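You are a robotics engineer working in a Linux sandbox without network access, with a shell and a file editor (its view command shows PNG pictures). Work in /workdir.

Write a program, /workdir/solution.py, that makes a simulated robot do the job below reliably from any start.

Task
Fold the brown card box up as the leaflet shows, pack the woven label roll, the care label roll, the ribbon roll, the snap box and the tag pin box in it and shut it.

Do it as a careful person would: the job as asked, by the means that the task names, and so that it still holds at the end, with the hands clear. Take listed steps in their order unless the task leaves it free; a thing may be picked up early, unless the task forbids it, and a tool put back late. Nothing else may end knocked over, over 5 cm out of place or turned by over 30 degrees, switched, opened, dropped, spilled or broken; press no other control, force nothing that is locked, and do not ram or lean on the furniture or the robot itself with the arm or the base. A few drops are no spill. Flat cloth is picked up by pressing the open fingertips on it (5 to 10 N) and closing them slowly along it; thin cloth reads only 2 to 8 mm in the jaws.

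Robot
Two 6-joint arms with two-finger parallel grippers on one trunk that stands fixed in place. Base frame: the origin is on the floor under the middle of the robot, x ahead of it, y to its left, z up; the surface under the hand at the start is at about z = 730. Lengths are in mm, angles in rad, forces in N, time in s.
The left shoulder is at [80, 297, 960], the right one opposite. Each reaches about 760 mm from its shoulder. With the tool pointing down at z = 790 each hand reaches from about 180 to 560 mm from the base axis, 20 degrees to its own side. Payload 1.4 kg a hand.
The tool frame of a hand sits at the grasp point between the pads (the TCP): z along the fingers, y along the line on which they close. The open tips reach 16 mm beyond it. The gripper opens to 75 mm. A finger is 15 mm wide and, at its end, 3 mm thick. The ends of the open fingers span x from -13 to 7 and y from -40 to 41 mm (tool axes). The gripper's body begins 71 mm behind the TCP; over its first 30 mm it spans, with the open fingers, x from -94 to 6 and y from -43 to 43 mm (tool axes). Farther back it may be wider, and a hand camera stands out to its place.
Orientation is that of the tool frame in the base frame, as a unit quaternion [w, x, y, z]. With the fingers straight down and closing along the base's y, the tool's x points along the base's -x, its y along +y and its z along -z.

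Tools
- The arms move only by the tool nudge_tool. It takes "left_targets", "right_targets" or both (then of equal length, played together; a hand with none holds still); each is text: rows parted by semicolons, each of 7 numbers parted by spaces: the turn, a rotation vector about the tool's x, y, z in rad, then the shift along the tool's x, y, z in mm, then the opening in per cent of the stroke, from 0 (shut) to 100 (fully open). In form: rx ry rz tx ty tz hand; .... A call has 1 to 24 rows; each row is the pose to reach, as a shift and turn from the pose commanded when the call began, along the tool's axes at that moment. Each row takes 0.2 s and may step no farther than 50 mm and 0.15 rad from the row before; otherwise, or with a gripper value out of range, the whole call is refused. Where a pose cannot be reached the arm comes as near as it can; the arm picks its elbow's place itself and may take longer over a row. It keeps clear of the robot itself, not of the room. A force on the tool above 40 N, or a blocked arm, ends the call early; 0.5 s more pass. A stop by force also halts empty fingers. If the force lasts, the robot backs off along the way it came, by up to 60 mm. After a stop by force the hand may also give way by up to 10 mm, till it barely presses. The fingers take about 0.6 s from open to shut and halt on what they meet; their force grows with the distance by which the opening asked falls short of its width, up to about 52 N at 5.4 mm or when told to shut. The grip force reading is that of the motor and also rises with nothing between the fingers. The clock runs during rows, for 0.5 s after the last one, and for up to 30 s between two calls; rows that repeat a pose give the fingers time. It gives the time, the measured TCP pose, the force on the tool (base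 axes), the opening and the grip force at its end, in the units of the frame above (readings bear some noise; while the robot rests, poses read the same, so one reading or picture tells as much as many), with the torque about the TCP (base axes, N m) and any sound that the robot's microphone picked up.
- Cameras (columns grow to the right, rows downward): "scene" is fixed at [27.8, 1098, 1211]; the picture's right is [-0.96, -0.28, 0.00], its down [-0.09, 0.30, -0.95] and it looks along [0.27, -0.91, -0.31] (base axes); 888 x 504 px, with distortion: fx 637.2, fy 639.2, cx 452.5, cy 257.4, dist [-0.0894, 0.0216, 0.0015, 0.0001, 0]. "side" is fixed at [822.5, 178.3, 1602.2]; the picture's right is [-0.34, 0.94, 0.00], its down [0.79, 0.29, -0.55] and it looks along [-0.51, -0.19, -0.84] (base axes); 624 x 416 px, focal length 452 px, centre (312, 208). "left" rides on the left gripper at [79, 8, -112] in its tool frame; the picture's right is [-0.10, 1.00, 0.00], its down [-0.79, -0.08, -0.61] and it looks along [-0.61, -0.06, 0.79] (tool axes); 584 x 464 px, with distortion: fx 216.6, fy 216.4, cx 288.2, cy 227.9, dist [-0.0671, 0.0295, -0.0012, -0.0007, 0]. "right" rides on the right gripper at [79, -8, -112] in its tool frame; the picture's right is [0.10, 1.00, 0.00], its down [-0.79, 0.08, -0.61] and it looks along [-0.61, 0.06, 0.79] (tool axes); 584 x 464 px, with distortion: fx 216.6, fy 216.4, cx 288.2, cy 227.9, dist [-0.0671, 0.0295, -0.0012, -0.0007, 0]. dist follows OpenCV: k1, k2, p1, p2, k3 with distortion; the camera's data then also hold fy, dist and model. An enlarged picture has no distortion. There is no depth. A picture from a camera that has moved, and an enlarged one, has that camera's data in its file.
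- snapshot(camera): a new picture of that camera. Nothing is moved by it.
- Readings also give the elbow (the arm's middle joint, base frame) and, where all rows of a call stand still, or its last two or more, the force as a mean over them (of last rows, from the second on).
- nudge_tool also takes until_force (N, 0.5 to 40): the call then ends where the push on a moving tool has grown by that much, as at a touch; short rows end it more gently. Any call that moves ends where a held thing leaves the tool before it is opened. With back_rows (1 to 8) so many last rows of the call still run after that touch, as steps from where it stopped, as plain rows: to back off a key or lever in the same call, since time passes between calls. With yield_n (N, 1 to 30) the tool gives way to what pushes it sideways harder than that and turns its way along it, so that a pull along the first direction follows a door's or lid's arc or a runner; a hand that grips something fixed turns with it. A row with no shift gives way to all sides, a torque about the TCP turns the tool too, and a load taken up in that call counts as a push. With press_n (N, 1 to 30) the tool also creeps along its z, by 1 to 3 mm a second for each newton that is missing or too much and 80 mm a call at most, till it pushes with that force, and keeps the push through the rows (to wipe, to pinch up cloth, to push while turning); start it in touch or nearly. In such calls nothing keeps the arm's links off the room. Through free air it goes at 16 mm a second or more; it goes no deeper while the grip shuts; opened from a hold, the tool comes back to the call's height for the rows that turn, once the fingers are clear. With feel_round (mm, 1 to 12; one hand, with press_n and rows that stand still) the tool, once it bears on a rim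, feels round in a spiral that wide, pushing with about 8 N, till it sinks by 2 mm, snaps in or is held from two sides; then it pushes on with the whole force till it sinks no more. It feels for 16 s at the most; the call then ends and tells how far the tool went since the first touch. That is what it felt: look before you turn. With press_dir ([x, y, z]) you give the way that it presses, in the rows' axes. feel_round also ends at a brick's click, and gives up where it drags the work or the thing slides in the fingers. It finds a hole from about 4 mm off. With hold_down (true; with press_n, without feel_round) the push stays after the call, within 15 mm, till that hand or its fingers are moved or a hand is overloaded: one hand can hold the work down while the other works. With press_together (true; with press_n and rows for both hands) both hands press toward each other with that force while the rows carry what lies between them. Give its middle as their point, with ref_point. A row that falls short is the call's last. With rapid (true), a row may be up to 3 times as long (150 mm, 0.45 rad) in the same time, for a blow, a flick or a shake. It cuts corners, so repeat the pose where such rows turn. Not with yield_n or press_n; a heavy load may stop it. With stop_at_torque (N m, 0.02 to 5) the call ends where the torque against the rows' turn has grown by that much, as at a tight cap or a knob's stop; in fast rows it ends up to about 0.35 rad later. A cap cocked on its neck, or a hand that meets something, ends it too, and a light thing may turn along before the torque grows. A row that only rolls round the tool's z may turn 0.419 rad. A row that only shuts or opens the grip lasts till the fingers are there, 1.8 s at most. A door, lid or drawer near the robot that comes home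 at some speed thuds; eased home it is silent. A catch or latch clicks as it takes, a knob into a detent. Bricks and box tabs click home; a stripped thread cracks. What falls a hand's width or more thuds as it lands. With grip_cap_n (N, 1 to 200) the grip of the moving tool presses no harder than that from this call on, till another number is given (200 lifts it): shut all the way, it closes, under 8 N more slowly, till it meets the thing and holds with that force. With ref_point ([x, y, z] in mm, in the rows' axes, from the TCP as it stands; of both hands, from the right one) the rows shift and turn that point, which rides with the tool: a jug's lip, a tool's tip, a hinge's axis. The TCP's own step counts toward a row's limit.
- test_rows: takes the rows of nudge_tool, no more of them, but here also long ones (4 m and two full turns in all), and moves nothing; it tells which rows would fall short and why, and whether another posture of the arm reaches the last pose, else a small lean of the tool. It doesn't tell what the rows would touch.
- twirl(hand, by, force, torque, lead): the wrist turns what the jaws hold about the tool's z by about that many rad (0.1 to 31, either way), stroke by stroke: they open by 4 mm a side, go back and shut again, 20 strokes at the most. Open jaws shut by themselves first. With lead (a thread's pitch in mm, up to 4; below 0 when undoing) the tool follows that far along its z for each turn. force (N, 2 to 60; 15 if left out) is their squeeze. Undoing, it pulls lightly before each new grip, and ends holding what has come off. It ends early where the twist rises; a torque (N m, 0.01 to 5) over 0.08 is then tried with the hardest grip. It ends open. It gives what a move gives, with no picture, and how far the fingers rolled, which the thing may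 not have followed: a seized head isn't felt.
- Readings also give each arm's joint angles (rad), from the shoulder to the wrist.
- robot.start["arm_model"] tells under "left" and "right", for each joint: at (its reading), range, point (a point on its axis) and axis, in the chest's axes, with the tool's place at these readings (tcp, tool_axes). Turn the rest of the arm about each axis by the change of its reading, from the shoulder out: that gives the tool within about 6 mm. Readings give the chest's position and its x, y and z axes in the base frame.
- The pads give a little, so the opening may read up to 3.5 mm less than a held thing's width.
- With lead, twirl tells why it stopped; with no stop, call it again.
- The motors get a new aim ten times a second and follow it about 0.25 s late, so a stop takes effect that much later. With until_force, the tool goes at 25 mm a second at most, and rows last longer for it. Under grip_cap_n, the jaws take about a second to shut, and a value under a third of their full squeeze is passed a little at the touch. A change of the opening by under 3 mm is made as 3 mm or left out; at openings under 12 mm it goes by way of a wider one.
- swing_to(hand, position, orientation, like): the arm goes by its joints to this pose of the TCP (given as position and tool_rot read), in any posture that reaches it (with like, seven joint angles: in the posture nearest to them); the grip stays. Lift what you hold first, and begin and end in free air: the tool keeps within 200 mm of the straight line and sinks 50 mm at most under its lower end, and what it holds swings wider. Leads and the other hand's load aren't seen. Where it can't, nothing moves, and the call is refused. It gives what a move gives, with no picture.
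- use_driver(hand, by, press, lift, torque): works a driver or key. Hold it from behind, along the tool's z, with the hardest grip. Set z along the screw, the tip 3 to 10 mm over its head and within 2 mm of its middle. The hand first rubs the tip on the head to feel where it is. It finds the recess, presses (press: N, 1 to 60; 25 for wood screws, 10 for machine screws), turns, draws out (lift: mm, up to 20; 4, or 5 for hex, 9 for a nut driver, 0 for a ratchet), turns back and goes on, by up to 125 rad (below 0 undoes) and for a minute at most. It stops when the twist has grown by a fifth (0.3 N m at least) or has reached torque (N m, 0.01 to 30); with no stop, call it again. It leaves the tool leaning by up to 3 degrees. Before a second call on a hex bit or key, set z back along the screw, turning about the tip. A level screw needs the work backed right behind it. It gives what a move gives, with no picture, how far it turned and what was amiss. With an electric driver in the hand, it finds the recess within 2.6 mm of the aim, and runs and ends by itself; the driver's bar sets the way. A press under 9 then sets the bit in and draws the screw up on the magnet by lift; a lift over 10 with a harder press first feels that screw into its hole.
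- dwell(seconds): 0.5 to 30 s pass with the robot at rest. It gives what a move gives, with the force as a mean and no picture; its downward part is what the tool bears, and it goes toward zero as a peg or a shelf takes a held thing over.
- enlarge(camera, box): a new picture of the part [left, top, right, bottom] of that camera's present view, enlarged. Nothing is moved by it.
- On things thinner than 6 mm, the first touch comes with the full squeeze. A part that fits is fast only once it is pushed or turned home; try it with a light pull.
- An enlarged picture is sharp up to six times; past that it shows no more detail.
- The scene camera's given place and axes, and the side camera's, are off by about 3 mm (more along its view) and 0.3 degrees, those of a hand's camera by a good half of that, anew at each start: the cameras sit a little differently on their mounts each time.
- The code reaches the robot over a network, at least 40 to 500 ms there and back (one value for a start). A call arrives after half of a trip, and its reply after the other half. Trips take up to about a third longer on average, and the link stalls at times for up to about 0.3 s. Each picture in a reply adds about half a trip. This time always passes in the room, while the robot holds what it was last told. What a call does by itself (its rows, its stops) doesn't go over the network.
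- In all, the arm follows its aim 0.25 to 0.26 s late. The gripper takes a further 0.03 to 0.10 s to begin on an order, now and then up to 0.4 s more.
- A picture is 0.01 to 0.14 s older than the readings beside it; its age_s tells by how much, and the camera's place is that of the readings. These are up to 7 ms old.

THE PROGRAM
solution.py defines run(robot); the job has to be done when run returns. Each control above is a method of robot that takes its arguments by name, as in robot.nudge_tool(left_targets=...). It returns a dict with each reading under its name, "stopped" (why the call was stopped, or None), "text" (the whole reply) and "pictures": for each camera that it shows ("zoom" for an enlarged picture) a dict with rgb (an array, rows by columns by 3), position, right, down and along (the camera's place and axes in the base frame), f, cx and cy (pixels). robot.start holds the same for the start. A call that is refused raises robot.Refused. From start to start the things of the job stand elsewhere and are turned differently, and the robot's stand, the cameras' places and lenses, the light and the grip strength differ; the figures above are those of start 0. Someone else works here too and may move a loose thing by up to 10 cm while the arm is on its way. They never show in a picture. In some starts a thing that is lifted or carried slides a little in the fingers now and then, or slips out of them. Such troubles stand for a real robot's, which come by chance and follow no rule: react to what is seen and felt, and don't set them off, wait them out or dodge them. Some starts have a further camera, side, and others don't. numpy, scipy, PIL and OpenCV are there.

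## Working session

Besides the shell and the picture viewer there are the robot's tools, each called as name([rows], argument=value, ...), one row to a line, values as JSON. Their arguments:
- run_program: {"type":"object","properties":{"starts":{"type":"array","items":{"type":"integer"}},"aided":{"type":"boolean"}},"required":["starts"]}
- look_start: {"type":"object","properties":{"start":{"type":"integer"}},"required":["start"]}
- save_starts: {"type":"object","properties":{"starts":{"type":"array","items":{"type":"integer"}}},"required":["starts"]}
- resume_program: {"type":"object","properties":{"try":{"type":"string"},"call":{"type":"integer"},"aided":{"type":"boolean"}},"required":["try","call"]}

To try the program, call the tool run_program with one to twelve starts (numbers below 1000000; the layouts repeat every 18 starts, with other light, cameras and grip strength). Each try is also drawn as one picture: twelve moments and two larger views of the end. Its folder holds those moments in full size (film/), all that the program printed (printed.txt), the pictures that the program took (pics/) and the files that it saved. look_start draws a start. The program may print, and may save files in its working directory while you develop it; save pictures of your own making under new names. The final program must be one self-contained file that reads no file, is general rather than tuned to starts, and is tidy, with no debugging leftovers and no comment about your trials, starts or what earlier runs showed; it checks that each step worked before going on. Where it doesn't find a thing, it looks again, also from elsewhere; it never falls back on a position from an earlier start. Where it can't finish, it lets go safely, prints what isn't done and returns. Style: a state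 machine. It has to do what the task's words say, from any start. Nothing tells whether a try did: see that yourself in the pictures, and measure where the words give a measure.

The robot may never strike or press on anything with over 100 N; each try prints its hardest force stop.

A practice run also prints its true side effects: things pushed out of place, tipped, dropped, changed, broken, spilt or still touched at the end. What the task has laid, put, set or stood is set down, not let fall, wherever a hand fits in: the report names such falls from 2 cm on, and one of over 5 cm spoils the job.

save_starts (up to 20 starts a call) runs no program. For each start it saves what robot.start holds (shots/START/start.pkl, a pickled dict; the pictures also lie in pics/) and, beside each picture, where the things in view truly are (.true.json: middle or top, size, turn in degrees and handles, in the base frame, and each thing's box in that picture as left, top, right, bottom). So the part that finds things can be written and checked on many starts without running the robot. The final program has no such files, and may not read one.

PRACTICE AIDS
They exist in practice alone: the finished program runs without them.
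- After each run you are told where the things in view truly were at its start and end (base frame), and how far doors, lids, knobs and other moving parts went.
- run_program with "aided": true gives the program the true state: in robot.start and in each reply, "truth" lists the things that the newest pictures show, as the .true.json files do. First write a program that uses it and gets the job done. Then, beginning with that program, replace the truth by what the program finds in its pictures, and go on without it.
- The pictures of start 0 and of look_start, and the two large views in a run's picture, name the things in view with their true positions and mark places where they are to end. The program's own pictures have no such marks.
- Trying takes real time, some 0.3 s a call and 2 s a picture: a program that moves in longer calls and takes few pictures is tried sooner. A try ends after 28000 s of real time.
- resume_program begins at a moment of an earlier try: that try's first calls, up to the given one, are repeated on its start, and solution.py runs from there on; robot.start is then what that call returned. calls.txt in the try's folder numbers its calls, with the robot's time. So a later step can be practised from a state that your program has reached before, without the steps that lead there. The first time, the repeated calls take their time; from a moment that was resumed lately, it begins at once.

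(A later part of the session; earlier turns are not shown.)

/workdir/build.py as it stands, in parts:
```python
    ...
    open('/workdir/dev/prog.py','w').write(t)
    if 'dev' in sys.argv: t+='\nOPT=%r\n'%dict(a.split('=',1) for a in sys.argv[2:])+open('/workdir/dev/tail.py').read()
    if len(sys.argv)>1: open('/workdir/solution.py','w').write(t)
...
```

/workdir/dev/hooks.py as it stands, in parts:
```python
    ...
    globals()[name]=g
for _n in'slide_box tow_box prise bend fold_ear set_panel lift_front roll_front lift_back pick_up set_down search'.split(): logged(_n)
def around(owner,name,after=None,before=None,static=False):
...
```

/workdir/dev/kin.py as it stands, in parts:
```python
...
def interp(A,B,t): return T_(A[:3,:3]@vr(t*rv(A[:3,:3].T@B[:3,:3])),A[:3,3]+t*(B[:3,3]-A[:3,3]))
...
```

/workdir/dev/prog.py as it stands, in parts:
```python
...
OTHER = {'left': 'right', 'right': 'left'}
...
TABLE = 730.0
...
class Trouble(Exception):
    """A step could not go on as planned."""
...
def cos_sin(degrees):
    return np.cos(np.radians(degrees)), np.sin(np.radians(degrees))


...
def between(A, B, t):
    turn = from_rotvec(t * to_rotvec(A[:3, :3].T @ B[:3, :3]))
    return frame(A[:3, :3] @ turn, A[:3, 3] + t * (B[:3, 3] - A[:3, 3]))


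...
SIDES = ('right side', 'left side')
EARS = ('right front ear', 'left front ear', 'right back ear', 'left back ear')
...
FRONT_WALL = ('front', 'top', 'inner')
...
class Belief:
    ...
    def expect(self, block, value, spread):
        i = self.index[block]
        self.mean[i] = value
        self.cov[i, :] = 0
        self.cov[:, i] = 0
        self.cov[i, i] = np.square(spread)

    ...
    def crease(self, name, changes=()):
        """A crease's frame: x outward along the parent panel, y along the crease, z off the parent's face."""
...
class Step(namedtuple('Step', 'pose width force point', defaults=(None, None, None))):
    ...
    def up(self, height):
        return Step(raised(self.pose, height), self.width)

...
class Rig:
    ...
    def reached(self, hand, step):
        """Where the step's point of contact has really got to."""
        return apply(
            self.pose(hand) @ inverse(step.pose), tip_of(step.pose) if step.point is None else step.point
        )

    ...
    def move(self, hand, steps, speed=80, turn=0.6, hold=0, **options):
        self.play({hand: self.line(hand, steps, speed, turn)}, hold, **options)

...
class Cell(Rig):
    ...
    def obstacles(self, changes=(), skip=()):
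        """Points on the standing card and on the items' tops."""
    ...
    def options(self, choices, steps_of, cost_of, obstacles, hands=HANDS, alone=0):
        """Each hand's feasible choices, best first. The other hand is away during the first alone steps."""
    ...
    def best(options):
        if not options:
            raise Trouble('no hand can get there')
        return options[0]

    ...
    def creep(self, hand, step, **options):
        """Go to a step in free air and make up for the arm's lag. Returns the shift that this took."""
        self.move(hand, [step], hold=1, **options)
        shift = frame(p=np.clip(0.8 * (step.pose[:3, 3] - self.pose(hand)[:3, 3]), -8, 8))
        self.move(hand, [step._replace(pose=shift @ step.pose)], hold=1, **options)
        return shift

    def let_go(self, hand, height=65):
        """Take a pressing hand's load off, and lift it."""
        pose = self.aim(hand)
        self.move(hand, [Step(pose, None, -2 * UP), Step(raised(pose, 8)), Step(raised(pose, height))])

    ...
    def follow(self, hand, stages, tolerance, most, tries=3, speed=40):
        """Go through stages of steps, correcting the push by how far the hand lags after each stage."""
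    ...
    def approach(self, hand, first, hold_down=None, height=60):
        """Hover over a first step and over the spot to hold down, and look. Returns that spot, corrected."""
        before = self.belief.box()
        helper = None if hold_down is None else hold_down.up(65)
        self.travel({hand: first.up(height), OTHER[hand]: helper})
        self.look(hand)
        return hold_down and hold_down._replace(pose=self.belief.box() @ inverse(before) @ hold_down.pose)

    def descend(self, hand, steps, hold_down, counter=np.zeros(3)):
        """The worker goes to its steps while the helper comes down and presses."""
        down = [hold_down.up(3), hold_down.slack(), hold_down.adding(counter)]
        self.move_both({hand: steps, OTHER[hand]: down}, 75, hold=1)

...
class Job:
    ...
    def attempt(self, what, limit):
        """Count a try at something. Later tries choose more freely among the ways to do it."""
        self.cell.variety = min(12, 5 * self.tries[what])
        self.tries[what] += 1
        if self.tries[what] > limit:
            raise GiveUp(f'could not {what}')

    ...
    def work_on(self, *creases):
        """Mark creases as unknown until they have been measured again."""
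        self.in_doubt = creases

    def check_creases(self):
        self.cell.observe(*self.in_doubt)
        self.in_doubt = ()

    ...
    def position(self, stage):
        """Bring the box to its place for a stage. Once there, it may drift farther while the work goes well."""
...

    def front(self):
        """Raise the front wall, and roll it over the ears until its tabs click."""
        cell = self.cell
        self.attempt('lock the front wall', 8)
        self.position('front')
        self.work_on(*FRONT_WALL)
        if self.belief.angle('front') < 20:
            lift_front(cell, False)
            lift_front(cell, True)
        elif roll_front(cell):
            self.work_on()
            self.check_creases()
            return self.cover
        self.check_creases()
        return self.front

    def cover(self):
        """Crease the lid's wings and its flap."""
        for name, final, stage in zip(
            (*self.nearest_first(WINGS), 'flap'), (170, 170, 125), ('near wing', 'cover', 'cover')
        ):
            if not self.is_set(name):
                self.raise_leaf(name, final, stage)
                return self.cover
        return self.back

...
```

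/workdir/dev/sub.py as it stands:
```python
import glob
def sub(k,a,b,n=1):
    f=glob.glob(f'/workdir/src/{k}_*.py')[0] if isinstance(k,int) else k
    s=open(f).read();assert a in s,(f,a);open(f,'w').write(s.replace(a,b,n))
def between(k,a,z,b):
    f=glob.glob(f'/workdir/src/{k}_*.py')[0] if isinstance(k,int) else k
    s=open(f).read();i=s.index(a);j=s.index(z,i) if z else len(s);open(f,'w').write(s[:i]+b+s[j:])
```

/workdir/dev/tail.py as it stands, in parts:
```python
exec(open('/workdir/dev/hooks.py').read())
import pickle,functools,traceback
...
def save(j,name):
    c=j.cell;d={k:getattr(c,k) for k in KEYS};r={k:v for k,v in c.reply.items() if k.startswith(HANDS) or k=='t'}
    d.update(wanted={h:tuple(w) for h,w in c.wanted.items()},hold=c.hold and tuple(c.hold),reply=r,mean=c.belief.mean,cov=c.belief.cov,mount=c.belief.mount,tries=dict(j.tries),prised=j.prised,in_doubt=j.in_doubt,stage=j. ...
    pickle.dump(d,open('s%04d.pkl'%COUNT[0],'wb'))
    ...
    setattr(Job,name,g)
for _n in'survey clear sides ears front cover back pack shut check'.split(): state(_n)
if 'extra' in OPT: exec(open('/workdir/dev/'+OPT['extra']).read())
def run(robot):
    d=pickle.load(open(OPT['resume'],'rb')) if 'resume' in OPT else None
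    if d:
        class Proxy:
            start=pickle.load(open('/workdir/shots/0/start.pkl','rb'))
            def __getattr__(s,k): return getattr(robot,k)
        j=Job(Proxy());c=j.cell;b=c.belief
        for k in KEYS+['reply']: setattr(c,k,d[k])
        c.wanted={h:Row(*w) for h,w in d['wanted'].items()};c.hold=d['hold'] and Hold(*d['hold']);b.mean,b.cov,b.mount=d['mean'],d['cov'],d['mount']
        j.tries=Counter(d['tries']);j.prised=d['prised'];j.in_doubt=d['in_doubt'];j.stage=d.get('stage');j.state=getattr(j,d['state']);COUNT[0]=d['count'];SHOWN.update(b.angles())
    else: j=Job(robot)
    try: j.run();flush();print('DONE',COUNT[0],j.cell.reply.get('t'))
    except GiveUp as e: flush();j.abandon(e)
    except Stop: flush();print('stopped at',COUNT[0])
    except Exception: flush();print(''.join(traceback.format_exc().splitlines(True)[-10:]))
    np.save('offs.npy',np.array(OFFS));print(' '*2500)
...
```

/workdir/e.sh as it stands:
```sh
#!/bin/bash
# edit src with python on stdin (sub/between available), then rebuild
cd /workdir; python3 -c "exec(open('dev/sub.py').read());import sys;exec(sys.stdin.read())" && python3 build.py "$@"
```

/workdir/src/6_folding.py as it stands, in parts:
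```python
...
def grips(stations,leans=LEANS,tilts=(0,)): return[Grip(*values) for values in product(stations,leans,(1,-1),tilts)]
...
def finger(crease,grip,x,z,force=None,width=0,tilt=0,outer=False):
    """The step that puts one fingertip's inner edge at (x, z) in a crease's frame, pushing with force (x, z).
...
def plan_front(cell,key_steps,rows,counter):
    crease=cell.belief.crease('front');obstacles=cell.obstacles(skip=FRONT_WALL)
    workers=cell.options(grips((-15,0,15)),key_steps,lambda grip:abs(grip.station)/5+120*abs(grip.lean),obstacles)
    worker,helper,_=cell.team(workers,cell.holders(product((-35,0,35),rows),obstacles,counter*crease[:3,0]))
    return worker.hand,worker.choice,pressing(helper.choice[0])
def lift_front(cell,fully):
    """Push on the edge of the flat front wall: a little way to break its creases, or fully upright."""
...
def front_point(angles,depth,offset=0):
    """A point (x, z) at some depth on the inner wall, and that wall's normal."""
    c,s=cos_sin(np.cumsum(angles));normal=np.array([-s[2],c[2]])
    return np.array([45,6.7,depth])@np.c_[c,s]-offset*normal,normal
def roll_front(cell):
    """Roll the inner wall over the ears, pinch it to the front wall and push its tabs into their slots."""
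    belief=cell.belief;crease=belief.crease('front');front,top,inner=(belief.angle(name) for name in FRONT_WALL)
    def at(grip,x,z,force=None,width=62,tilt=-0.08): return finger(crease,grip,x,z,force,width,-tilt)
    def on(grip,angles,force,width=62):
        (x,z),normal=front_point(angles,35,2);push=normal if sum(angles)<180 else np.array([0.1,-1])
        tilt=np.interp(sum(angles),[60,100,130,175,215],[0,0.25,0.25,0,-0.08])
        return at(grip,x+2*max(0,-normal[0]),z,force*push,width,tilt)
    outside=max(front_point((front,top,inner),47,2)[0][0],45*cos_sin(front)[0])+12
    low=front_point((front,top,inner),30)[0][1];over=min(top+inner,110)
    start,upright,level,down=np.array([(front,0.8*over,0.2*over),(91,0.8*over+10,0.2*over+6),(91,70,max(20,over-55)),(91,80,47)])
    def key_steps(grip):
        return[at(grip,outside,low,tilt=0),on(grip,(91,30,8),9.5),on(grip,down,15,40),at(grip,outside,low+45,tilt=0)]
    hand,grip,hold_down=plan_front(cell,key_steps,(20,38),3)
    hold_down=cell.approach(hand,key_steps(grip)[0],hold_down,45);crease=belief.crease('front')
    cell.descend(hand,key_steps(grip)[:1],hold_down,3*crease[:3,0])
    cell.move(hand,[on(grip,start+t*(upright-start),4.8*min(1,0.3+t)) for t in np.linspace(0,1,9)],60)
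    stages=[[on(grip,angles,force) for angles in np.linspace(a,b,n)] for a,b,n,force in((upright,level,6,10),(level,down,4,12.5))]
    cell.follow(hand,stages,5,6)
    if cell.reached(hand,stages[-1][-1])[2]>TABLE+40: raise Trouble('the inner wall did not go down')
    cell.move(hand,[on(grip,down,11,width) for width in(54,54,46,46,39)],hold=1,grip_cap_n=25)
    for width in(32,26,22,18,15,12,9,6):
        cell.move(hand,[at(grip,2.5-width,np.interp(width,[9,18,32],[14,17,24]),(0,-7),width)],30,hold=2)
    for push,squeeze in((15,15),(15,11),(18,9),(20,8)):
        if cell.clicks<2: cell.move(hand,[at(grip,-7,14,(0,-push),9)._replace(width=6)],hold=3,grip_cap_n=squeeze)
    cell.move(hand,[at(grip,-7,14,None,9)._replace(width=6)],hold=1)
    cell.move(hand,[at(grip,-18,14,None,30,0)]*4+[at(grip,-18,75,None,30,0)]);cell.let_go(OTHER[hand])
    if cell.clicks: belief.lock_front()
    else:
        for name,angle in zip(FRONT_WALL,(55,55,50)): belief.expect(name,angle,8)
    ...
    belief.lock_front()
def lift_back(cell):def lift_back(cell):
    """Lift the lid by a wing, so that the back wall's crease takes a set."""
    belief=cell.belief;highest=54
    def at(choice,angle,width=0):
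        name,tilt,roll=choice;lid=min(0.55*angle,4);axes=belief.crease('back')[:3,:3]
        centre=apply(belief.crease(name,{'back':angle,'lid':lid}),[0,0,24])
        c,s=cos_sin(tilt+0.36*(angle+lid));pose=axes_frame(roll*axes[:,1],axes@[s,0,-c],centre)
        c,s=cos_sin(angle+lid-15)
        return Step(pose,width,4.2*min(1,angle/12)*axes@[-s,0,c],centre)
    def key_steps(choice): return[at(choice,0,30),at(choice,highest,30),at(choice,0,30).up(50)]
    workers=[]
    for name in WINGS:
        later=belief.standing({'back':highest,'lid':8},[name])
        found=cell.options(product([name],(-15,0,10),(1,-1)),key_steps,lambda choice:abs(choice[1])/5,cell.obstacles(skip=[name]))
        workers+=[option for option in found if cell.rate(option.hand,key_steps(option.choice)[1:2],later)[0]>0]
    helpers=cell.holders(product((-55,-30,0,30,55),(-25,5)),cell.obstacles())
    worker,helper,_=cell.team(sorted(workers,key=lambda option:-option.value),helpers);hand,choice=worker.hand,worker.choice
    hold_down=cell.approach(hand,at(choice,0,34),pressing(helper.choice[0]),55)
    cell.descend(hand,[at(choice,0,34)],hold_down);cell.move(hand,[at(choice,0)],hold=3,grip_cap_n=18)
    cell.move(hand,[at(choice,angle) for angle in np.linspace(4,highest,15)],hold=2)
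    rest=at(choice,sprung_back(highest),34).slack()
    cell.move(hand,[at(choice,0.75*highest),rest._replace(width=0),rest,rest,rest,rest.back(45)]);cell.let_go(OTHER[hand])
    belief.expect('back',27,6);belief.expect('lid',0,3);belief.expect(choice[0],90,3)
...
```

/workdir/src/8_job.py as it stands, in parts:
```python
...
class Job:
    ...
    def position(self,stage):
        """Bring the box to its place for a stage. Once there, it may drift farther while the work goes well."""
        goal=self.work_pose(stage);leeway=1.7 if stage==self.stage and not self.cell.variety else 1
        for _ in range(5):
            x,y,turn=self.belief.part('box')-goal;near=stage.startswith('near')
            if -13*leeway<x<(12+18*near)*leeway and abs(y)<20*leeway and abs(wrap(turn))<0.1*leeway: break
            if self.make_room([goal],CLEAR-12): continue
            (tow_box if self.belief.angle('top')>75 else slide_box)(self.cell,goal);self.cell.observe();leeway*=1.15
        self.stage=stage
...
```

```bash
cd /workdir && cat src/2_pictures.py
```

```text
"§ Pictures"
def sample(image,pixels,outside=0):
    pixels=np.asarray(pixels,np.float32);grid=pixels.reshape(len(pixels),-1,2)
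    values=cv2.remap(image,grid[...,0].copy(),grid[...,1].copy(),cv2.INTER_LINEAR,borderValue=outside)
    return values.reshape(pixels.shape[:-1])
def ramp(values,low,high): return np.clip((values-low)/(high-low),0,1)
def camera_frame(shot):
    u,_,v=np.linalg.svd(np.stack([shot['right'],shot['down'],shot['along']],1))
    return frame(u@v,shot['position'])
class Picture:
    """One picture with its lens, its reported camera pose and maps of its colours."""
    def __init__(self,camera,shot):
        self.camera=camera;self.reported=camera_frame(shot);self.joints=None
        self.focal=np.array([shot['f'],shot.get('fy',shot['f'])]);self.centre=np.array([shot['cx'],shot['cy']])
        self.distortion=shot.get('dist',[0]*5)
        rgb=cv2.GaussianBlur(np.float32(shot['rgb']),(0,0),0.7)+2
        value=rgb.mean(2);self.shape=value.shape;self.light=np.log(value)
        red=np.log(rgb[...,0]/rgb[...,1]);yellow=np.log(rgb[...,1]/rgb[...,2])
        grey=self.grey_point(red,yellow,value);self.red=red-grey[0];self.yellow=yellow-grey[1]
        brown=(self.red*0.165+self.yellow*0.255)/0.0923;off_brown=(self.red*0.255-self.yellow*0.165)/0.304
        self.card=np.float32(ramp(brown,0,1)*np.exp(-(off_brown/0.11)**4)*ramp(brown,2.4,1.9))
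        is_card=self.card>0.8;usual=np.median(value[is_card] if is_card.sum()>200 else value)
        dark=np.uint8((value<0.62*usual)&(self.card<0.5))
        dark=cv2.morphologyEx(dark,cv2.MORPH_OPEN,np.ones((5,5),np.uint8))
        self.free=np.float32(1-cv2.dilate(dark,np.ones((7,7),np.uint8)))
    @staticmethod
    def grey_point(red,yellow,value):
        """The colour cast: the nearly grey colour that is commonest, counted together with its card brown."""
        lit=(value>45)&(value<245)
        counts,reds,yellows=np.histogram2d(red[lit][::3],yellow[lit][::3],bins=100,range=[[-0.3,0.7]]*2)
        broad=cv2.blur(counts,(17,17));pairs=broad[:60,:60]+0.9*broad[17:77,26:86]
        score=cv2.GaussianBlur(counts,(0,0),1.5)[:60,:60]*(pairs>0.9*pairs.max())
        i,j=np.unravel_index(score.argmax(),score.shape)
        return float(reds[i]+0.005),float(yellows[j]+0.005)
    def project(self,points):
        depth=np.maximum(points[...,2],1e-3);x=points[...,0]/depth;y=points[...,1]/depth
        k1,k2,p1,p2,k3=self.distortion;r2=np.minimum(x*x+y*y,9);gain=1+r2*(k1+r2*(k2+r2*k3))
        u=x*gain+2*p1*x*y+p2*(r2+2*x*x);v=y*gain+p1*(r2+2*y*y)+2*p2*x*y
        return np.stack([u,v],-1)*self.focal+self.centre
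    def sees(self,points,pixels):
        ahead=(points[...,2]>20)&(np.hypot(points[...,0],points[...,1])<2.3*points[...,2])
        return ahead&(pixels>3).all(-1)&(pixels<np.array(self.shape[::-1])-4).all(-1)
    def plan_view(self,camera,corner,shape,step,z):
        """Where a level grid falls in the picture (rows along y, columns along x), and what is in view."""
        x,y=np.meshgrid(corner[0]+step*np.arange(shape[1]),corner[1]+step*np.arange(shape[0]))
        points=apply(inverse(camera),np.stack([x,y,np.full(x.shape,z)],-1));pixels=self.project(points)
        seen=self.sees(points,pixels);pixels[~seen]=-9
        return pixels,seen
    def fill(self,mask,corners,value=1):
        """Paint a polygon that is given in the camera's frame."""
        kept=[]
        for a,b in zip(corners,np.roll(corners,-1,0)):
            if a[2]>=15: kept.append(a)
            if (a[2]>=15)!=(b[2]>=15): kept.append(a+(b-a)*(15-a[2])/(b[2]-a[2]))
        if len(kept)<3: return
        edge=np.linspace(kept,np.roll(kept,-1,0),10,endpoint=False,axis=1).reshape(-1,3)
        pixels=np.clip(self.project(edge),-4000,4000)
        cv2.fillPoly(mask,[np.int32((pixels*8).round())],value,shift=3)
    def box_mask(self,view,frames,sides=(-HALF_CARD,HALF_CARD)):
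        mask=np.zeros(self.shape,np.uint8)
        for name,z in product(NAMES,sides): self.fill(mask,apply(view@frames[name],outline_of(name,z)))
        return np.float32(mask)
    def rims(self,view,frames):
        """The rims of all panels as seen: point on the blank, pixel, outward normal, weight, in view."""
        def seen_at(points): return apply(view,fold_points(frames,RIM_PANEL,points))
        middle=seen_at(RIM_POINT);pixels=self.project(middle)
        along=self.project(seen_at(RIM_POINT+RIM_ALONG))-pixels;scale=np.linalg.norm(along,axis=1)+1e-9
        normals=np.c_[along[:,1],-along[:,0]]/scale[:,None]
        def outward(offset): return np.where(((self.project(seen_at(RIM_POINT+offset))-pixels)*normals).sum(1)<0,-1,1)
        normals*=outward(RIM_NORMAL)[:,None]
        points=RIM_POINT+np.outer(outward(HALF_CARD*UP),HALF_CARD*UP);pixels=self.project(seen_at(points))
        return points,pixels,normals,np.clip(scale*1.25,0.2,1),self.sees(middle,pixels)
    def silhouette(self,view,angles):
        """Those rim points that stand out against the background."""
        frames=panel_frames(angles);points,pixels,normals,weights,seen=self.rims(view,frames)
        beyond=pixels[:,None]+normals[:,None]*np.array([[2.5],[4],[6]])
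        seen&=sample(self.box_mask(view,frames),beyond).max(1)<0.3
        return RIM_PANEL[seen],points[seen],pixels[seen],normals[seen],weights[seen]
    @cached_property
    def evidence(self):
        """For each pixel: how much it speaks for card, and the slope of its brightness along x and y."""
        slopes=[cv2.Sobel(self.light,-1,*order,scale=1/8)*self.free for order in((1,0),(0,1))]
        return np.float32((2*self.card-1)*self.free),*slopes
    def agreement(self,view,frames,panels):
        """How well the box's outline fits the card, and the rims of some panels lie on edges."""
        card,across,down=self.evidence;area=cv2.sumElems(card*self.box_mask(view,frames,sides=(0,)))[0]
        chosen=np.isin(RIM_PANEL,panels);index=RIM_PANEL[chosen];points=fold_points(frames,index,RIM_POINT[chosen])
        seen=apply(view,points);pixels=self.project(seen)
        along=self.project(apply(view,fold_points(frames,index,(RIM_POINT+RIM_ALONG)[chosen])))-pixels
        scale=np.linalg.norm(along,axis=1)+1e-9;normals=np.c_[along[:,1],-along[:,0]]/scale[:,None]
        beside=pixels[:,None]+normals[:,None]*np.array([[-1.2],[0],[1.2]])
        slope=np.abs(sample(across,beside)*normals[:,:1]+sample(down,beside)*normals[:,1:]).mean(1)
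        visible=self.sees(seen,pixels)&~is_hidden(frames,inverse(view)[:3,3],points)&(sample(self.free,pixels)>0.9)
        return area/40+((np.tanh(slope/0.09)-0.3)*np.minimum(scale,1))[visible].sum()
    def card_edges(self,pixels,normals,reach):
        """Search along the normals for the end of the card: offsets, which were found, which are unhidden."""
        n=8;offsets=np.arange(-reach-n/2,reach+n/2+0.01,0.5);lines=pixels[:,None]+normals[:,None]*offsets[:,None]
        half=np.linspace(0.4,1,n);kernel=np.float32([[*half,0,*-half[::-1]]])/np.float32(half.sum())
        free=cv2.erode(sample(self.free,lines),np.ones((1,2*n+1),np.uint8))[:,n:-n]>0.9
        drop=cv2.filter2D(sample(self.card,lines),-1,kernel)[:,n:-n]*free;offsets=offsets[n:-n]
        best=(drop*(1-0.3*(offsets/reach)**2)).argmax(1);inner=np.clip(best,1,len(offsets)-2);rows=np.arange(len(best))
        before,peak,after=(drop[rows,inner+i] for i in(-1,0,1))
        shift=np.clip(0.5*(before-after)/np.minimum(before-2*peak+after,-1e-6),-1,1)
        return offsets[inner]+0.5*shift,(peak>0.4)&(best==inner),free[:,len(offsets)//2]
"§ The estimate of the box and of the robot's own errors"
class Belief:
    """A Gaussian estimate of the arms' errors, the cameras' errors, the box's pose and its creases."""
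    def __init__(self,start):
        blocks={'stand':[0.004,0.015,0.004,2,2,3],'scene':[0.005]*3+[3]*3,'box':[100,100,1],'lift':[0.002,0.002,0.3],'creases':[0.3]*len(CREASES)}
        for hand in HANDS:
            blocks['offset '+hand]=[0.013,0.015,0.015,0.036,0.036,0.036]
            blocks['mount '+hand]=[0.003]*3+[1.5]*3
            blocks['slack '+hand]=[0.002]*3+[0.005]*3
        ends=np.cumsum([len(block) for block in blocks.values()])
        self.index=dict(zip(blocks,np.split(np.arange(ends[-1]),ends[:-1])))
        self.index.update(zip(CREASES,self.index['creases'][:,None]))
        self.prior=np.concatenate(list(blocks.values()));self.forget()
        self.mount={hand:inverse(read_pose(start,hand))@camera_frame(start['pictures'][hand]) for hand in HANDS}
    def forget(self): self.mean=np.zeros(len(self.prior));self.cov=np.diag(self.prior**2)
    def expect(self,block,value,spread):
        i=self.index[block];self.mean[i]=value;self.cov[i,:]=0;self.cov[:,i]=0;self.cov[i,i]=np.square(spread)
    def loosen(self,block,spread):
        i=self.index[block];self.cov[i,i]+=np.square(spread)
    def part(self,block,x=None): return (self.mean if x is None else x)[self.index[block]]
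    def angle(self,name): return self.part(name)[0]
    def angles(self,x=None): return dict(zip(CREASES,self.part('creases',x)))
    def box(self,x=None): return box_frame(self.part('box',x))
    def crease(self,name,changes=()):
        """A crease's frame: x outward along the parent panel, y along the crease, z off the parent's face."""
        parent,pivot,axis,_=PANELS[name];axis=np.array([*axis,0.0]);outward=np.cross(UP,axis)
        corners=outline_of(name);ends=corners[np.abs((corners-[*pivot,0])@outward)<0.1]
        return self.box()@panel_frames({**self.angles(),**dict(changes)})[parent]@axes_frame(-axis,UP,ends.mean(0))
    def standing(self,changes=(),skip=()):
        """Points on those parts of the box that rise above the table."""
        points=fold_points(panel_frames({**self.angles(),**dict(changes)}),FACE_PANEL,FACE_POINT)
        kept=(points[:,2]>6)&~np.isin(FACE_PANEL,[NAMES.index(name) for name in skip])
        return apply(self.box(),points[kept])
    def stand(self,x=None):
        chest=frame(p=[60,0,960]);return chest@twist_frame(self.part('stand',x))@inverse(chest)
    def joint_error(self,hand,q,x=None):
        T,points,axes=arm_chain(hand,q);centre=(points[4]+T[:3,3])/2
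        return self.part('offset '+hand,x)+SAG*(np.cross(centre-points,-UP)*axes).sum(1)/300
    def true_pose(self,hand,q,x=None,slack=0):
        return self.stand(x)@forward(hand,q+self.joint_error(hand,q,x)+slack)
    def motor_angles(self,hand,T):
        q=solve_arm(hand,inverse(self.stand())@T)
        return None if q is None else q-self.joint_error(hand,q)
    def picture(self,camera,shot):
        picture=Picture(camera,shot)
        if camera in HANDS:
            picture.joints=solve_arm(camera,picture.reported@inverse(self.mount[camera]))
            self.expect('slack '+camera,0,self.part('slack '+camera,self.prior))
        return picture
    def camera(self,picture,x=None):
        name=picture.camera
        if picture.joints is None: return picture.reported@twist_frame(self.part('scene',x))
        hand=self.true_pose(name,picture.joints,x,self.part('slack '+name,x))
        return hand@self.mount[name]@twist_frame(self.part('mount '+name,x))
    def view(self,picture,x=None):
        """The box's frame as the picture's camera sees it."""
        roll,pitch,lift=self.part('lift',x)
        return inverse(self.camera(picture,x))@self.box(x)@twist_frame([roll,pitch,0,0,0,lift])
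    def linearise(self,picture,x,panels,points,normals):
        """The pixels of some rim points, and how they move along their normals with the state."""
        view=self.view(picture,x);frames=panel_frames(self.angles(x))
        folded=fold_points(frames,panels,points);seen=apply(view,folded);pixels=picture.project(seen)
        slope=np.stack([((picture.project(seen+0.05*e)-pixels)*normals).sum(1)/0.05 for e in np.eye(3)],1)
        twist_slope=np.c_[np.cross(seen,slope),slope];J=np.zeros((len(panels),len(x)));name=picture.camera
        blocks=['scene'] if picture.joints is None else ['stand','offset '+name,'mount '+name,'slack '+name]
        for i in np.concatenate([self.index[block] for block in blocks+['box','lift']]):
            nudged=x.copy();nudged[i]+=1e-5;D=self.view(picture,nudged)@inverse(view)
            J[:,i]=twist_slope@np.r_[D[2,1],D[0,2],D[1,0],D[:3,3]]/1e-5
        for crease in CREASES:
            moved=np.isin(panels,CARRIED[crease]);T=frames[crease];panel=PANELS[crease]
            swing=np.cross(T[:3,:3]@[*panel.axis,0],folded[moved]-apply(T,[*panel.pivot,0]))
            J[moved,self.index[crease][0]]=np.radians((swing*(slope[moved]@view[:3,:3])).sum(1))
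        return pixels,J
    def fit(self,pictures,reaches=(20,13,8,5,4,3),least=0.55,start=None):
        """Fit the box's outline. The result is kept if that share of it matches; the share is returned."""
        x=self.mean if start is None else start;prior=np.linalg.inv(self.cov)
        for reach in reaches:
            matches=[];unhidden=0
            for picture in pictures:
                panels,points,pixels,normals,weights=picture.silhouette(self.view(picture,x),self.angles(x))
                if len(panels)<6: continue
                offsets,found,free=picture.card_edges(pixels,normals,reach);unhidden+=free.sum()
                targets=pixels+normals*offsets[:,None]
                if found.sum()>3: matches.append((picture,*(a[found] for a in(panels,points,normals,targets,weights))))
            for width in(max(0.8,reach/2.5),max(0.8,reach/4.5)):
                information=prior.copy();gradient=prior@(x-self.mean);matched=0
                for picture,panels,points,normals,targets,weights in matches:
                    pixels,J=self.linearise(picture,x,panels,points,normals);miss=((pixels-targets)*normals).sum(1)
                    trust=weights/(1+(miss/width)**2)**2/(4*width**2)
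                    information+=J.T@(J*trust[:,None]);gradient+=J.T@(trust*miss);matched+=(np.abs(miss)<1.5).sum()
                x=x-np.linalg.solve(information,gradient)
        share=matched/max(unhidden,50)
        if share>=least:
            cov=np.linalg.inv(information);self.mean,self.cov=x,(cov+cov.T)/2
        return share
    def align(self,picture):
        """Fit a picture of the flat blank by a camera that may be far from where it is thought to be."""
        mean,cov=self.mean,self.cov;located=mean.copy();located[self.index['box']]=self.locate([picture],0.25)[0]
        for start in(located,mean):
            self.cov=25*cov;self.fit([picture],(30,20,13,8,5,4),0.7,start)
            rough,self.mean,self.cov=self.mean,mean,cov
            if self.fit([picture],(5,4,3),0.8,rough)>=0.8: return True
        return False
    def scan(self,pictures,creases):
        """Try all angles of some creases, starting from what is expected and from other guesses."""
        views=[self.view(picture) for picture in pictures];expected=self.angles();scores={}
        panels=[i for name in creases for i in CARRIED[name]]
        def score(angles):
            if angles not in scores:
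                frames=panel_frames({**expected,**dict(zip(creases,angles))})
                surprise=sum(min(1,abs(angle-expected[name])/30) for name,angle in zip(creases,angles))
                scores[angles]=sum(picture.agreement(view,frames,panels) for picture,view in zip(pictures,views))-surprise
            return scores[angles]
        def improved(angles,values_of):
            for i,name in enumerate(creases):
                angles=max((angles[:i]+(value,)+angles[i+1:] for value in values_of(name,angles[i])),key=score)
            return angles
        def anywhere(name,angle): return[angle,*range(-45 if name in EARS else 0,126,5)]
        def nearby(name,angle): return range(max(angle-4,-60 if name in EARS else 0),angle+5)
        guesses={tuple(round(expected[name]) for name in creases),(0,)*len(creases),(50,)*len(creases),(90,)*len(creases)}
        if 'back' in creases:
            mixes=[{**expected,'back':back,'lid':lid} for back,lid in product(range(10,91,8),range(0,91,8))]
            guesses.update(sorted((tuple(round(mix[name]) for name in creases) for mix in mixes),key=score)[-3:])
        best=max((improved(improved(improved(guess,nearby),anywhere),nearby) for guess in guesses),key=score)
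        for name,angle in zip(creases,improved(improved(best,anywhere),nearby)): self.expect(name,angle,1.5)
    def locate(self,pictures,turn=np.pi):
        """Search the table for the box's outline, turned by up to turn. Returns its pose and the fit."""
        step,corner,shape,half=4,np.array([-180,-760]),(380,300),80
        pose=self.part('box');frames=panel_frames(self.angles());layers=[]
        for picture in pictures:
            camera=self.camera(picture);pixels,_=picture.plan_view(camera,corner,shape,step,TABLE)
            eye=apply(inverse(self.box()),camera[:3,3]);shadow=np.zeros((2*half+1,)*2,np.uint8)
            for name in NAMES:
                points=apply(frames[name],outline_of(name));stretch=eye[2]/np.maximum(eye[2]-points[:,2:],30)
                cv2.fillPoly(shadow,[np.int32((eye+(points-eye)*stretch)[:,:2]/step+half+0.5)],1)
            template=2.0*shadow-cv2.dilate(shadow,np.ones((11,11),np.uint8))
            layers.append((sample((2*picture.card-1)*picture.free,pixels),np.float32(template)))
        best=(-np.inf,pose)
        for yaw in pose[2]+np.arange(-turn,turn+0.01,0.05):
            M=cv2.getRotationMatrix2D((half,half),-np.degrees(yaw),1)
            score=sum(cv2.matchTemplate(seen,cv2.warpAffine(template,M,template.shape),cv2.TM_CCORR) for seen,template in layers)
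            _,peak,_,at=cv2.minMaxLoc(score)
            if peak>best[0]: best=(peak,np.r_[corner+step*(np.array(at)+half),yaw])
        return best[1],best[0]/sum(np.abs(template).sum() for _,template in layers)
```

```bash
cd /workdir && ./e.sh dev resume=/workdir/runs/079_start8/s0308.pkl trace=front,top,inner low=110 cam=side hands=1 until=cover calls=400 <<'EOF'
sub(6,'def lift_back(cell):def lift_back(cell):','def lift_back(cell):')
between(6,'def roll_front(cell):','def lift_back(cell):','''LOCKED=dict(zip(FRONT_WALL+SIDES+EARS[:2],(89.4,86,93,89.8,89.8,89.6,89.6)))
def roll_front(cell):
    """Roll the inner wall over the ears, pinch it to the front wall and push its tabs into their slots."""
    belief=cell.belief;crease=belief.crease('front');front,top,inner=(belief.angle(name) for name in FRONT_WALL)
    def at(grip,x,z,force=None,width=62,tilt=-0.08): return finger(crease,grip,x,z,force,width,-tilt)
    def on(grip,angles,force,width=62):
        (x,z),normal=front_point(angles,35,2);push=normal if sum(angles)<180 else np.array([0.1,-1])
        tilt=np.interp(sum(angles),[60,100,130,175,215],[0,0.25,0.25,0,-0.08])
        return at(grip,x+2*max(0,-normal[0]),z,force*push,width,tilt)
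    over=min(top+inner,110);is_over=front>80
    start,upright,level,down=np.array([(front,0.8*over,0.2*over),(91,0.8*over+10,0.2*over+6),(91,70,max(20,over-55)),(91,80,47)])
    outside=max(front_point(start,47,2)[0][0],45*cos_sin(front)[0])+12;low=front_point(start,30)[0][1]
    def key_steps(grip):
        first=on(grip,down,0,48) if is_over else at(grip,outside,low,tilt=0)
        return[first,on(grip,(91,30,8),9.5),on(grip,down,15,40),first.up(45)]
    hand,grip,hold_down=plan_front(cell,key_steps,(20,38),3)
    hold_down=cell.approach(hand,key_steps(grip)[0],hold_down,45);crease=belief.crease('front')
    cell.descend(hand,key_steps(grip)[:1],hold_down,3*crease[:3,0])
    if not is_over:
        cell.move(hand,[on(grip,start+t*(upright-start),4.8*min(1,0.3+t)) for t in np.linspace(0,1,9)],60)
        stages=[[on(grip,angles,force) for angles in np.linspace(a,b,n)] for a,b,n,force in((upright,level,6,10),(level,down,4,12.5))]
        cell.follow(hand,stages,5,6)
        if cell.reached(hand,stages[-1][-1])[2]>TABLE+40: raise Trouble('the inner wall did not go down')
        cell.move(hand,[on(grip,down,11,width) for width in(54,54,46,46,39)],hold=1,grip_cap_n=25)
    for width in(32,26,22,18,15,12,9,6):
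        cell.move(hand,[at(grip,2.5-width,np.interp(width,[9,18,32],[14,17,24]),(0,-7),width)],30,hold=2,grip_cap_n=25)
    for push,squeeze in((15,15),(15,11),(18,9),(20,8)):
        if cell.clicks<2: cell.move(hand,[at(grip,-7,14,(0,-push),9)._replace(width=6)],hold=3,grip_cap_n=squeeze)
    cell.move(hand,[at(grip,-7,14,None,9)._replace(width=6)],hold=1)
    cell.move(hand,[at(grip,-18,14,None,30,0)]*4+[at(grip,-18,75,None,30,0)]);cell.let_go(OTHER[hand])
    for name,angle in LOCKED.items():
        if cell.clicks or name in FRONT_WALL: belief.expect(name,angle,0.7 if cell.clicks else 4)
def seat_front(cell,station):
    """Press on top of the rolled front wall, which drives its tabs home."""
    belief=cell.belief
    def seat(grip): return finger(belief.crease('front'),grip,-4.5,47,(0,-20),2.5)._replace(width=0)
    plan=cell.best(cell.options(grips([station]),lambda grip:[seat(grip),seat(grip).up(45)],grip_cost,cell.obstacles(skip=FRONT_WALL)))
    hand=plan.hand;cell.approach(hand,seat(plan.choice),height=45);press=seat(plan.choice)
    press=press._replace(pose=cell.creep(hand,press.up(7))@press.pose)
    cell.move(hand,[press._replace(force=press.force*part) for part in(0,0.25,0.5,0.75,1)],hold=3);cell.let_go(hand)
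    for name,angle in LOCKED.items(): belief.expect(name,angle,0.7)
''')
between(8,'    def front(self):','    def cover(self):','''    def front(self):
        """Raise the front wall, and roll it over the ears until it stays up."""
        cell=self.cell;self.attempt('roll the front wall over',8);self.position('front');self.work_on(*FRONT_WALL)
        if self.belief.angle('front')<20: lift_front(cell,False);lift_front(cell,True)
        else: roll_front(cell)
        if cell.clicks: self.work_on()
        else: self.check_creases()
        return self.lock if self.belief.angle('front')>80 else self.front
    def lock(self):
        """Press the front wall down until both of its tabs have clicked."""
        cell=self.cell;self.attempt('lock the front wall',4);self.work_on('front')
        for station in(0,-45,45):
            if station==0 or cell.clicks<2: seat_front(cell,station)
        self.check_creases()
        return self.cover if cell.clicks>(self.tries['lock the front wall']<2) and self.belief.angle('front')>80 else self.front
''')
sub(8,"tow_box if self.belief.angle('top')>75 else","tow_box if self.belief.angle('front')>80 else")
sub('/workdir/dev/hooks.py',"roll_front lift_back","roll_front seat_front lift_back")
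sub('/workdir/dev/tail.py',"ears front cover","ears front lock cover")
sub('/workdir/dev/tail.py',"d.update(wanted=","d.update(clicks=c.clicks,wanted=")
sub('/workdir/dev/tail.py',"j.stage=d.get('stage');","j.stage=d.get('stage');c.clicks=d.get('clicks',0);")
EOF
```

```text
3367 lines; long: [1066, 1194, 2656, 2948]
```

resume_program(try="079_start8", call=308, aided=true)

```text
start 8: the program ran to its end; ended at 821 s after 137 calls; force stops 1, the hardest at 40 N; side effects: none; picture: runs/086_start8/film.png
truly, at the start (base frame, mm): brown card box middle [393.0, 201.0, 731.0], turned 152.0 degrees; woven label roll middle [548.0, -100.0, 739.0], turned -9.0 degrees; brown card box inside top [392.0, 200.0, 733.0], turned 152.0 degrees; care label roll middle [549.0, 33.0, 740.0], turned 64.0 degrees; ribbon roll middle [640.0, 119.0, 738.0], turned -74.0 degrees; snap box middle [622.0, 363.0, 740.0], turned -149.0 degrees; tag pin box middle [557.0, 140.0, 740.0], turned 65.0 degrees; brown card box right front ear middle [330.0, 337.0, 731.0], turned to -0.0 degrees (shut 90.0, open 0.0); brown card box front wall middle [434.0, 280.0, 731.0], turned to -0.0 degrees (shut 90.0, open 0.0); brown card box wall top middle [446.0, 303.0, 731.0], turned to -0.0 degrees (shut 90.0, open 0.0); brown card box inner wall middle [458.0, 326.0, 731.0], turned to 0.0 degrees (shut 90.0, open 0.0); brown card box right side middle [287.0, 256.0, 731.0], turned to 0.0 degrees (shut 90.0, open 0.0); brown card box lid flap middle [276.0, -23.0, 731.0], turned to 0.0 degrees (shut 90.0, open 0.0); small square tray middle [320.0, 510.0, 741.0], turned -90.0 degrees; brown card box right back ear middle [246.0, 177.0, 731.0], turned to 0.0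 degrees (shut 90.0, open 0.0); brown card box left front ear middle [541.0, 227.0, 731.0], turned to -0.0 degrees (shut 90.0, open 0.0)
truly, at the end (base frame, mm): brown card box middle [376.0, 29.0, 731.0], turned -173.0 degrees; woven label roll middle [544.0, -283.0, 739.0], turned -9.0 degrees; brown card box inside top [376.0, 27.0, 733.0], turned -173.0 degrees; care label roll middle [576.0, -200.0, 740.0], turned 34.0 degrees; ribbon roll middle [640.0, 119.0, 738.0], turned -74.0 degrees; snap box middle [622.0, 363.0, 740.0], turned -149.0 degrees; tag pin box middle [608.0, 275.0, 740.0], turned 90.0 degrees; brown card box inner wall middle [366.0, 107.0, 790.0], turned to 56.6 degrees (shut 90.0, open 0.0); brown card box wall top middle [364.0, 122.0, 771.0], turned to 26.4 degrees (shut 90.0, open 0.0); brown card box right back ear middle [313.0, -43.0, 755.0], turned to 90.1 degrees (shut 90.0, open 0.0); brown card box left back ear middle [458.0, -25.0, 758.0], turned to 87.4 degrees (shut 90.0, open 0.0); brown card box back wall middle [387.0, -59.0, 732.0], turned to 0.2 degrees (shut 90.0, open 0.0); brown card box front wall middle [366.0, 108.0, 750.0], turned to 53.9 degrees (shut 90.0, open 0.0); brown card box right side middle [279.0, 17.0, 754.0], turned to 88.1 degrees (shut 90.0, open 0.0); brown card box left front ear middle [439.0, 105.0, 758.0], turned to 81.0 degrees (shut 90.0, open 0.0); brown card box lid middle [398.0, -143.0, 732.0], turned to -0.3 degrees (shut 90.0, open 0.0)
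truly, parts that move: brown card box right front ear turns from 90 (shut) to 0 (open) degrees: -0 at the start, -0 to 123.5 on the way, 86 at the end; brown card box front wall turns from 90 (shut) to 0 (open) degrees: -0 at the start, -0 to 95.9 on the way, 53.9 at the end; brown card box wall top turns from 90 (shut) to 0 (open) degrees: -0 at the start, -0 to 59.7 on the way, 26.4 at the end; brown card box inner wall turns from 90 (shut) to 0 (open) degrees: 0 at the start, 0 to 122.5 on the way, 56.6 at the end; brown card box right side turns from 90 (shut) to 0 (open) degrees: 0 at the start, 0 to 89.3 on the way, 88.1 at the end; brown card box lid flap turns from 90 (shut) to 0 (open) degrees: 0 at the start, 0 to 0 on the way, 0 at the end; brown card box right back ear turns from 90 (shut) to 0 (open) degrees: 0 at the start, 0 to 90.6 on the way, 90.1 at the end; brown card box left front ear turns from 90 (shut) to 0 (open) degrees: -0 at the start, -0 to 123.8 on the way, 81 at the end
```

```bash
cd /workdir && cat runs/086_start8/printed.txt | cut -c1-150 | head -90
```

```text
[308]
> roll_front L s25 (0,0,1,0) R s16 ([378 -26 747 z 0.2 0.5],7.3) gap41
   309 front=44 top=10 inner=1 | r 6,41,63 want 0,38,66 w0 F0,0,0 m-2,-1,-2
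LOOK@312 True (0.699,0.704) [ 2.4 -2.6 -0.2]
   313 front=43 top=10 inner=1 | l -1,-175,61 want 0,-175,61 w62 F0,0,0 m-1,-1,2
   315 front=94 top=20 inner=9 | l -2,-72,76 want 0,-81,76 w62 F0,4,-2 m3,-5,0
   317 front=96 top=50 inner=23 | l -1,-52,55 want 0,-55,49 w62 F0,-1,-10 m2,-2,13
   319 front=95 top=44 inner=37 | l -1,-52,50 want 0,-61,29 w62 F-0,-1,-15 m2,-3,25
   321 front=95 top=44 inner=41 | l 0,-54,47 want 0,-61,29 w62 F-0,-1,-20 m0,-2,28
   323 front=94 top=44 inner=44 | l 2,-55,42 want 0,-61,29 w62 F-0,-1,-24 m1,-2,29
front: the inner wall did not go down
> withdraw
   325 front=94 top=45 inner=45 | l -1,-53,48 want 2,-55,42 w62 F0,0,0 m1,-2,7
   328 front=54 top=24 inner=22 | r 10,48,89 want 13,51,84 w0 F0,0,0 m0,-0,-2
  @333  0.99 374,16,188  rs=84/82 lfe=77/82 front=51/54 top=28/24 inner=21/22
[333]
> roll_front L s25 (15,0,1,0) R s16 ([377 -29 747 z 0.2 0.5],7.3) gap42
   334 front=54 top=24 inner=22 | r 5,42,62 want 0,38,66 w0 F0,0,0 m-3,-1,-2
   338 front=53 top=24 inner=22 | l 15,-137,71 want 15,-138,71 w62 F0,0,0 m1,1,1
   340 front=91 top=40 inner=34 | l 16,-62,56 want 15,-61,62 w62 F0,2,-4 m3,-3,2
   342 front=91 top=51 inner=57 | l 17,-63,41 want 15,-55,49 w63 F0,-1,-10 m1,-1,5
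   344 front=91 top=51 inner=57 | l 16,-63,40 want 15,-55,49 w62 F0,-1,-7 m2,-1,4
   346 front=91 top=50 inner=80 | l 16,-65,29 want 15,-61,29 w62 F0,-1,-6 m2,-2,7
   348 front=87 top=47 inner=90 | l 18,-57,10 want 15,-50,28 w39 F0,-1,-11 m3,-0,2
   350 front=89 top=26 inner=115 | l 16,-59,8 want 15,-53,25 w34 F0,0,-7 m-0,2,-2
   352 front=90 top=35 inner=121 | l 15,-62,4 want 15,-56,22 w27 F0,0,-7 m-1,3,0
STOP@354 stopped in row 3 (left hand): the held t
   355 front=90 top=44 inner=119 | l 15,-64,2 want 15,-58,20 w22 F0,0,-7 m1,3,-0
   357 front=90 top=45 inner=122 | l 14,-65,2 want 15,-60,18 w18 F0,0,-7 m-3,3,1
   359 front=90 top=48 inner=122 | l 14,-66,1 want 15,-62,17 w16 F0,0,-7 m-3,2,3
   361 front=91 top=53 inner=122 | l 14,-68,1 want 15,-63,15 w13 F0,0,-7 m-2,3,2
   363 front=91 top=58 inner=121 | l 14,-69,1 want 15,-65,14 w10 F0,0,-7 m-2,1,1
   365 front=91 top=59 inner=121 | l 14,-69,2 want 15,-66,14 w10 F0,0,-7 m-2,1,-1
   367 front=91 top=59 inner=120 | l 16,-68,0 want 15,-64,14 w10 F0,0,-15 m1,-2,6
   369 front=91 top=59 inner=120 | l 15,-68,0 want 15,-64,14 w10 F0,0,-15 m1,-1,7
   371 front=91 top=60 inner=120 | l 16,-68,0 want 15,-64,14 w10 F0,0,-18 m1,-2,10
   373 front=91 top=60 inner=120 | l 16,-68,-0 want 15,-64,14 w10 F0,0,-20 m-1,0,11
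   375 front=91 top=60 inner=120 | l 16,-68,5 want 15,-64,14 w10 F0,0,0 m3,-2,-4
STOP@377 stopped in row 2 (right hand): the force
front: stopped: stopped in row 2 (right hand): the force on the tool passed its limit at 40 N (the readings are from after the stop); the commanded po
> withdraw
   378 front=88 top=44 inner=106 | l 16,-60,10 want 15,-60,10 w30 F0,0,0 m2,-3,-0
   381 front=54 top=34 inner=71 | r 9,49,86 want 10,49,88 w0 F0,0,0 m0,-0,-2
  @388  0.80 379,26,187  rs=84/88 lfe=77/83 front=54/54 top=14/34 inner=89/71
[388]
> roll_front L s25 (0,0,1,0) R s15 ([383 -21 746 z 0.0 0.6],9.3) gap43
   389 front=54 top=34 inner=71 | r 5,42,63 want 0,38,66 w0 F0,0,0 m-4,-1,-1
   393 front=54 top=34 inner=71 | l 0,-135,52 want 0,-136,53 w62 F0,0,0 m-1,-2,1
   395 front=54 top=34 inner=71 | l 4,-68,21 want 0,-59,31 w62 F-0,-0,-5 m2,-2,2
   397 front=54 top=34 inner=71 | l 3,-76,16 want 0,-59,34 w62 F-0,-1,-10 m-1,-1,0
   399 front=54 top=34 inner=71 | l 3,-71,20 want 0,-59,34 w62 F0,0,-5 m-1,-1,-2
   401 front=55 top=34 inner=71 | l 2,-66,23 want 0,-61,29 w62 F1,1,-2 m-0,-2,2
   403 front=55 top=34 inner=71 | l 2,-66,23 want 0,-61,29 w62 F1,1,-0 m0,-1,1
   405 front=55 top=34 inner=71 | l 2,-66,23 want 0,-61,29 w62 F0,1,1 m0,-1,1
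   407 front=60 top=34 inner=71 | l 7,-77,7 want 0,-50,28 w40 F-0,-1,-11 m3,-4,3
   409 front=60 top=34 inner=70 | l 5,-78,7 want 0,-53,25 w38 F0,0,-7 m-1,0,1
   411 front=58 top=35 inner=70 | l 5,-80,6 want 0,-56,22 w38 F0,0,-7 m-2,0,3
   413 front=54 top=37 inner=71 | l 6,-83,5 want 0,-58,20 w37 F0,0,-7 m-1,-0,3
   415 front=54 top=37 inner=71 | l 6,-84,5 want 0,-60,18 w37 F0,0,-7 m-1,1,4
   417 front=53 top=37 inner=71 | l 6,-84,4 want 0,-62,17 w37 F0,0,-7 m-2,1,4
   419 front=53 top=37 inner=71 | l 5,-84,4 want 0,-63,15 w37 F0,0,-7 m-2,2,4
   421 front=52 top=37 inner=71 | l 5,-84,4 want 0,-65,14 w37 F0,0,-7 m-2,1,3
   423 front=52 top=37 inner=71 | l 5,-84,4 want 0,-66,14 w37 F0,0,-7 m-2,1,1
   425 front=52 top=37 inner=71 | l 6,-83,3 want 0,-64,14 w37 F0,0,-15 m1,-2,8
   427 front=52 top=37 inner=71 | l 6,-83,3 want 0,-64,14 w37 F0,0,-15 m1,-3,8
   429 front=52 top=37 inner=71 | l 6,-84,3 want 0,-64,14 w37 F0,0,-18 m2,-4,10
   431 front=52 top=37 inner=71 | l 6,-84,2 want 0,-64,14 w37 F0,0,-20 m3,-4,13
   433 front=60 top=32 inner=63 | l 6,-77,9 want 0,-64,14 w36 F0,0,0 m2,-3,-0
STOP@435 stopped in row 8 (left hand): the held t
   436 front=54 top=26 inner=56 | l -3,-64,79 want 0,-64,75 w29 F0,0,0 m1,-1,-0
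   438 front=54 top=26 inner=57 | r -3,38,68 want 0,38,66 w0 F0,0,0 m-0,0,-1
  @445  0.85 380,27,187  front=55/54 top=0/26 inner=81/57
[445]
stopped at 445
                                                                                                                                                      
```

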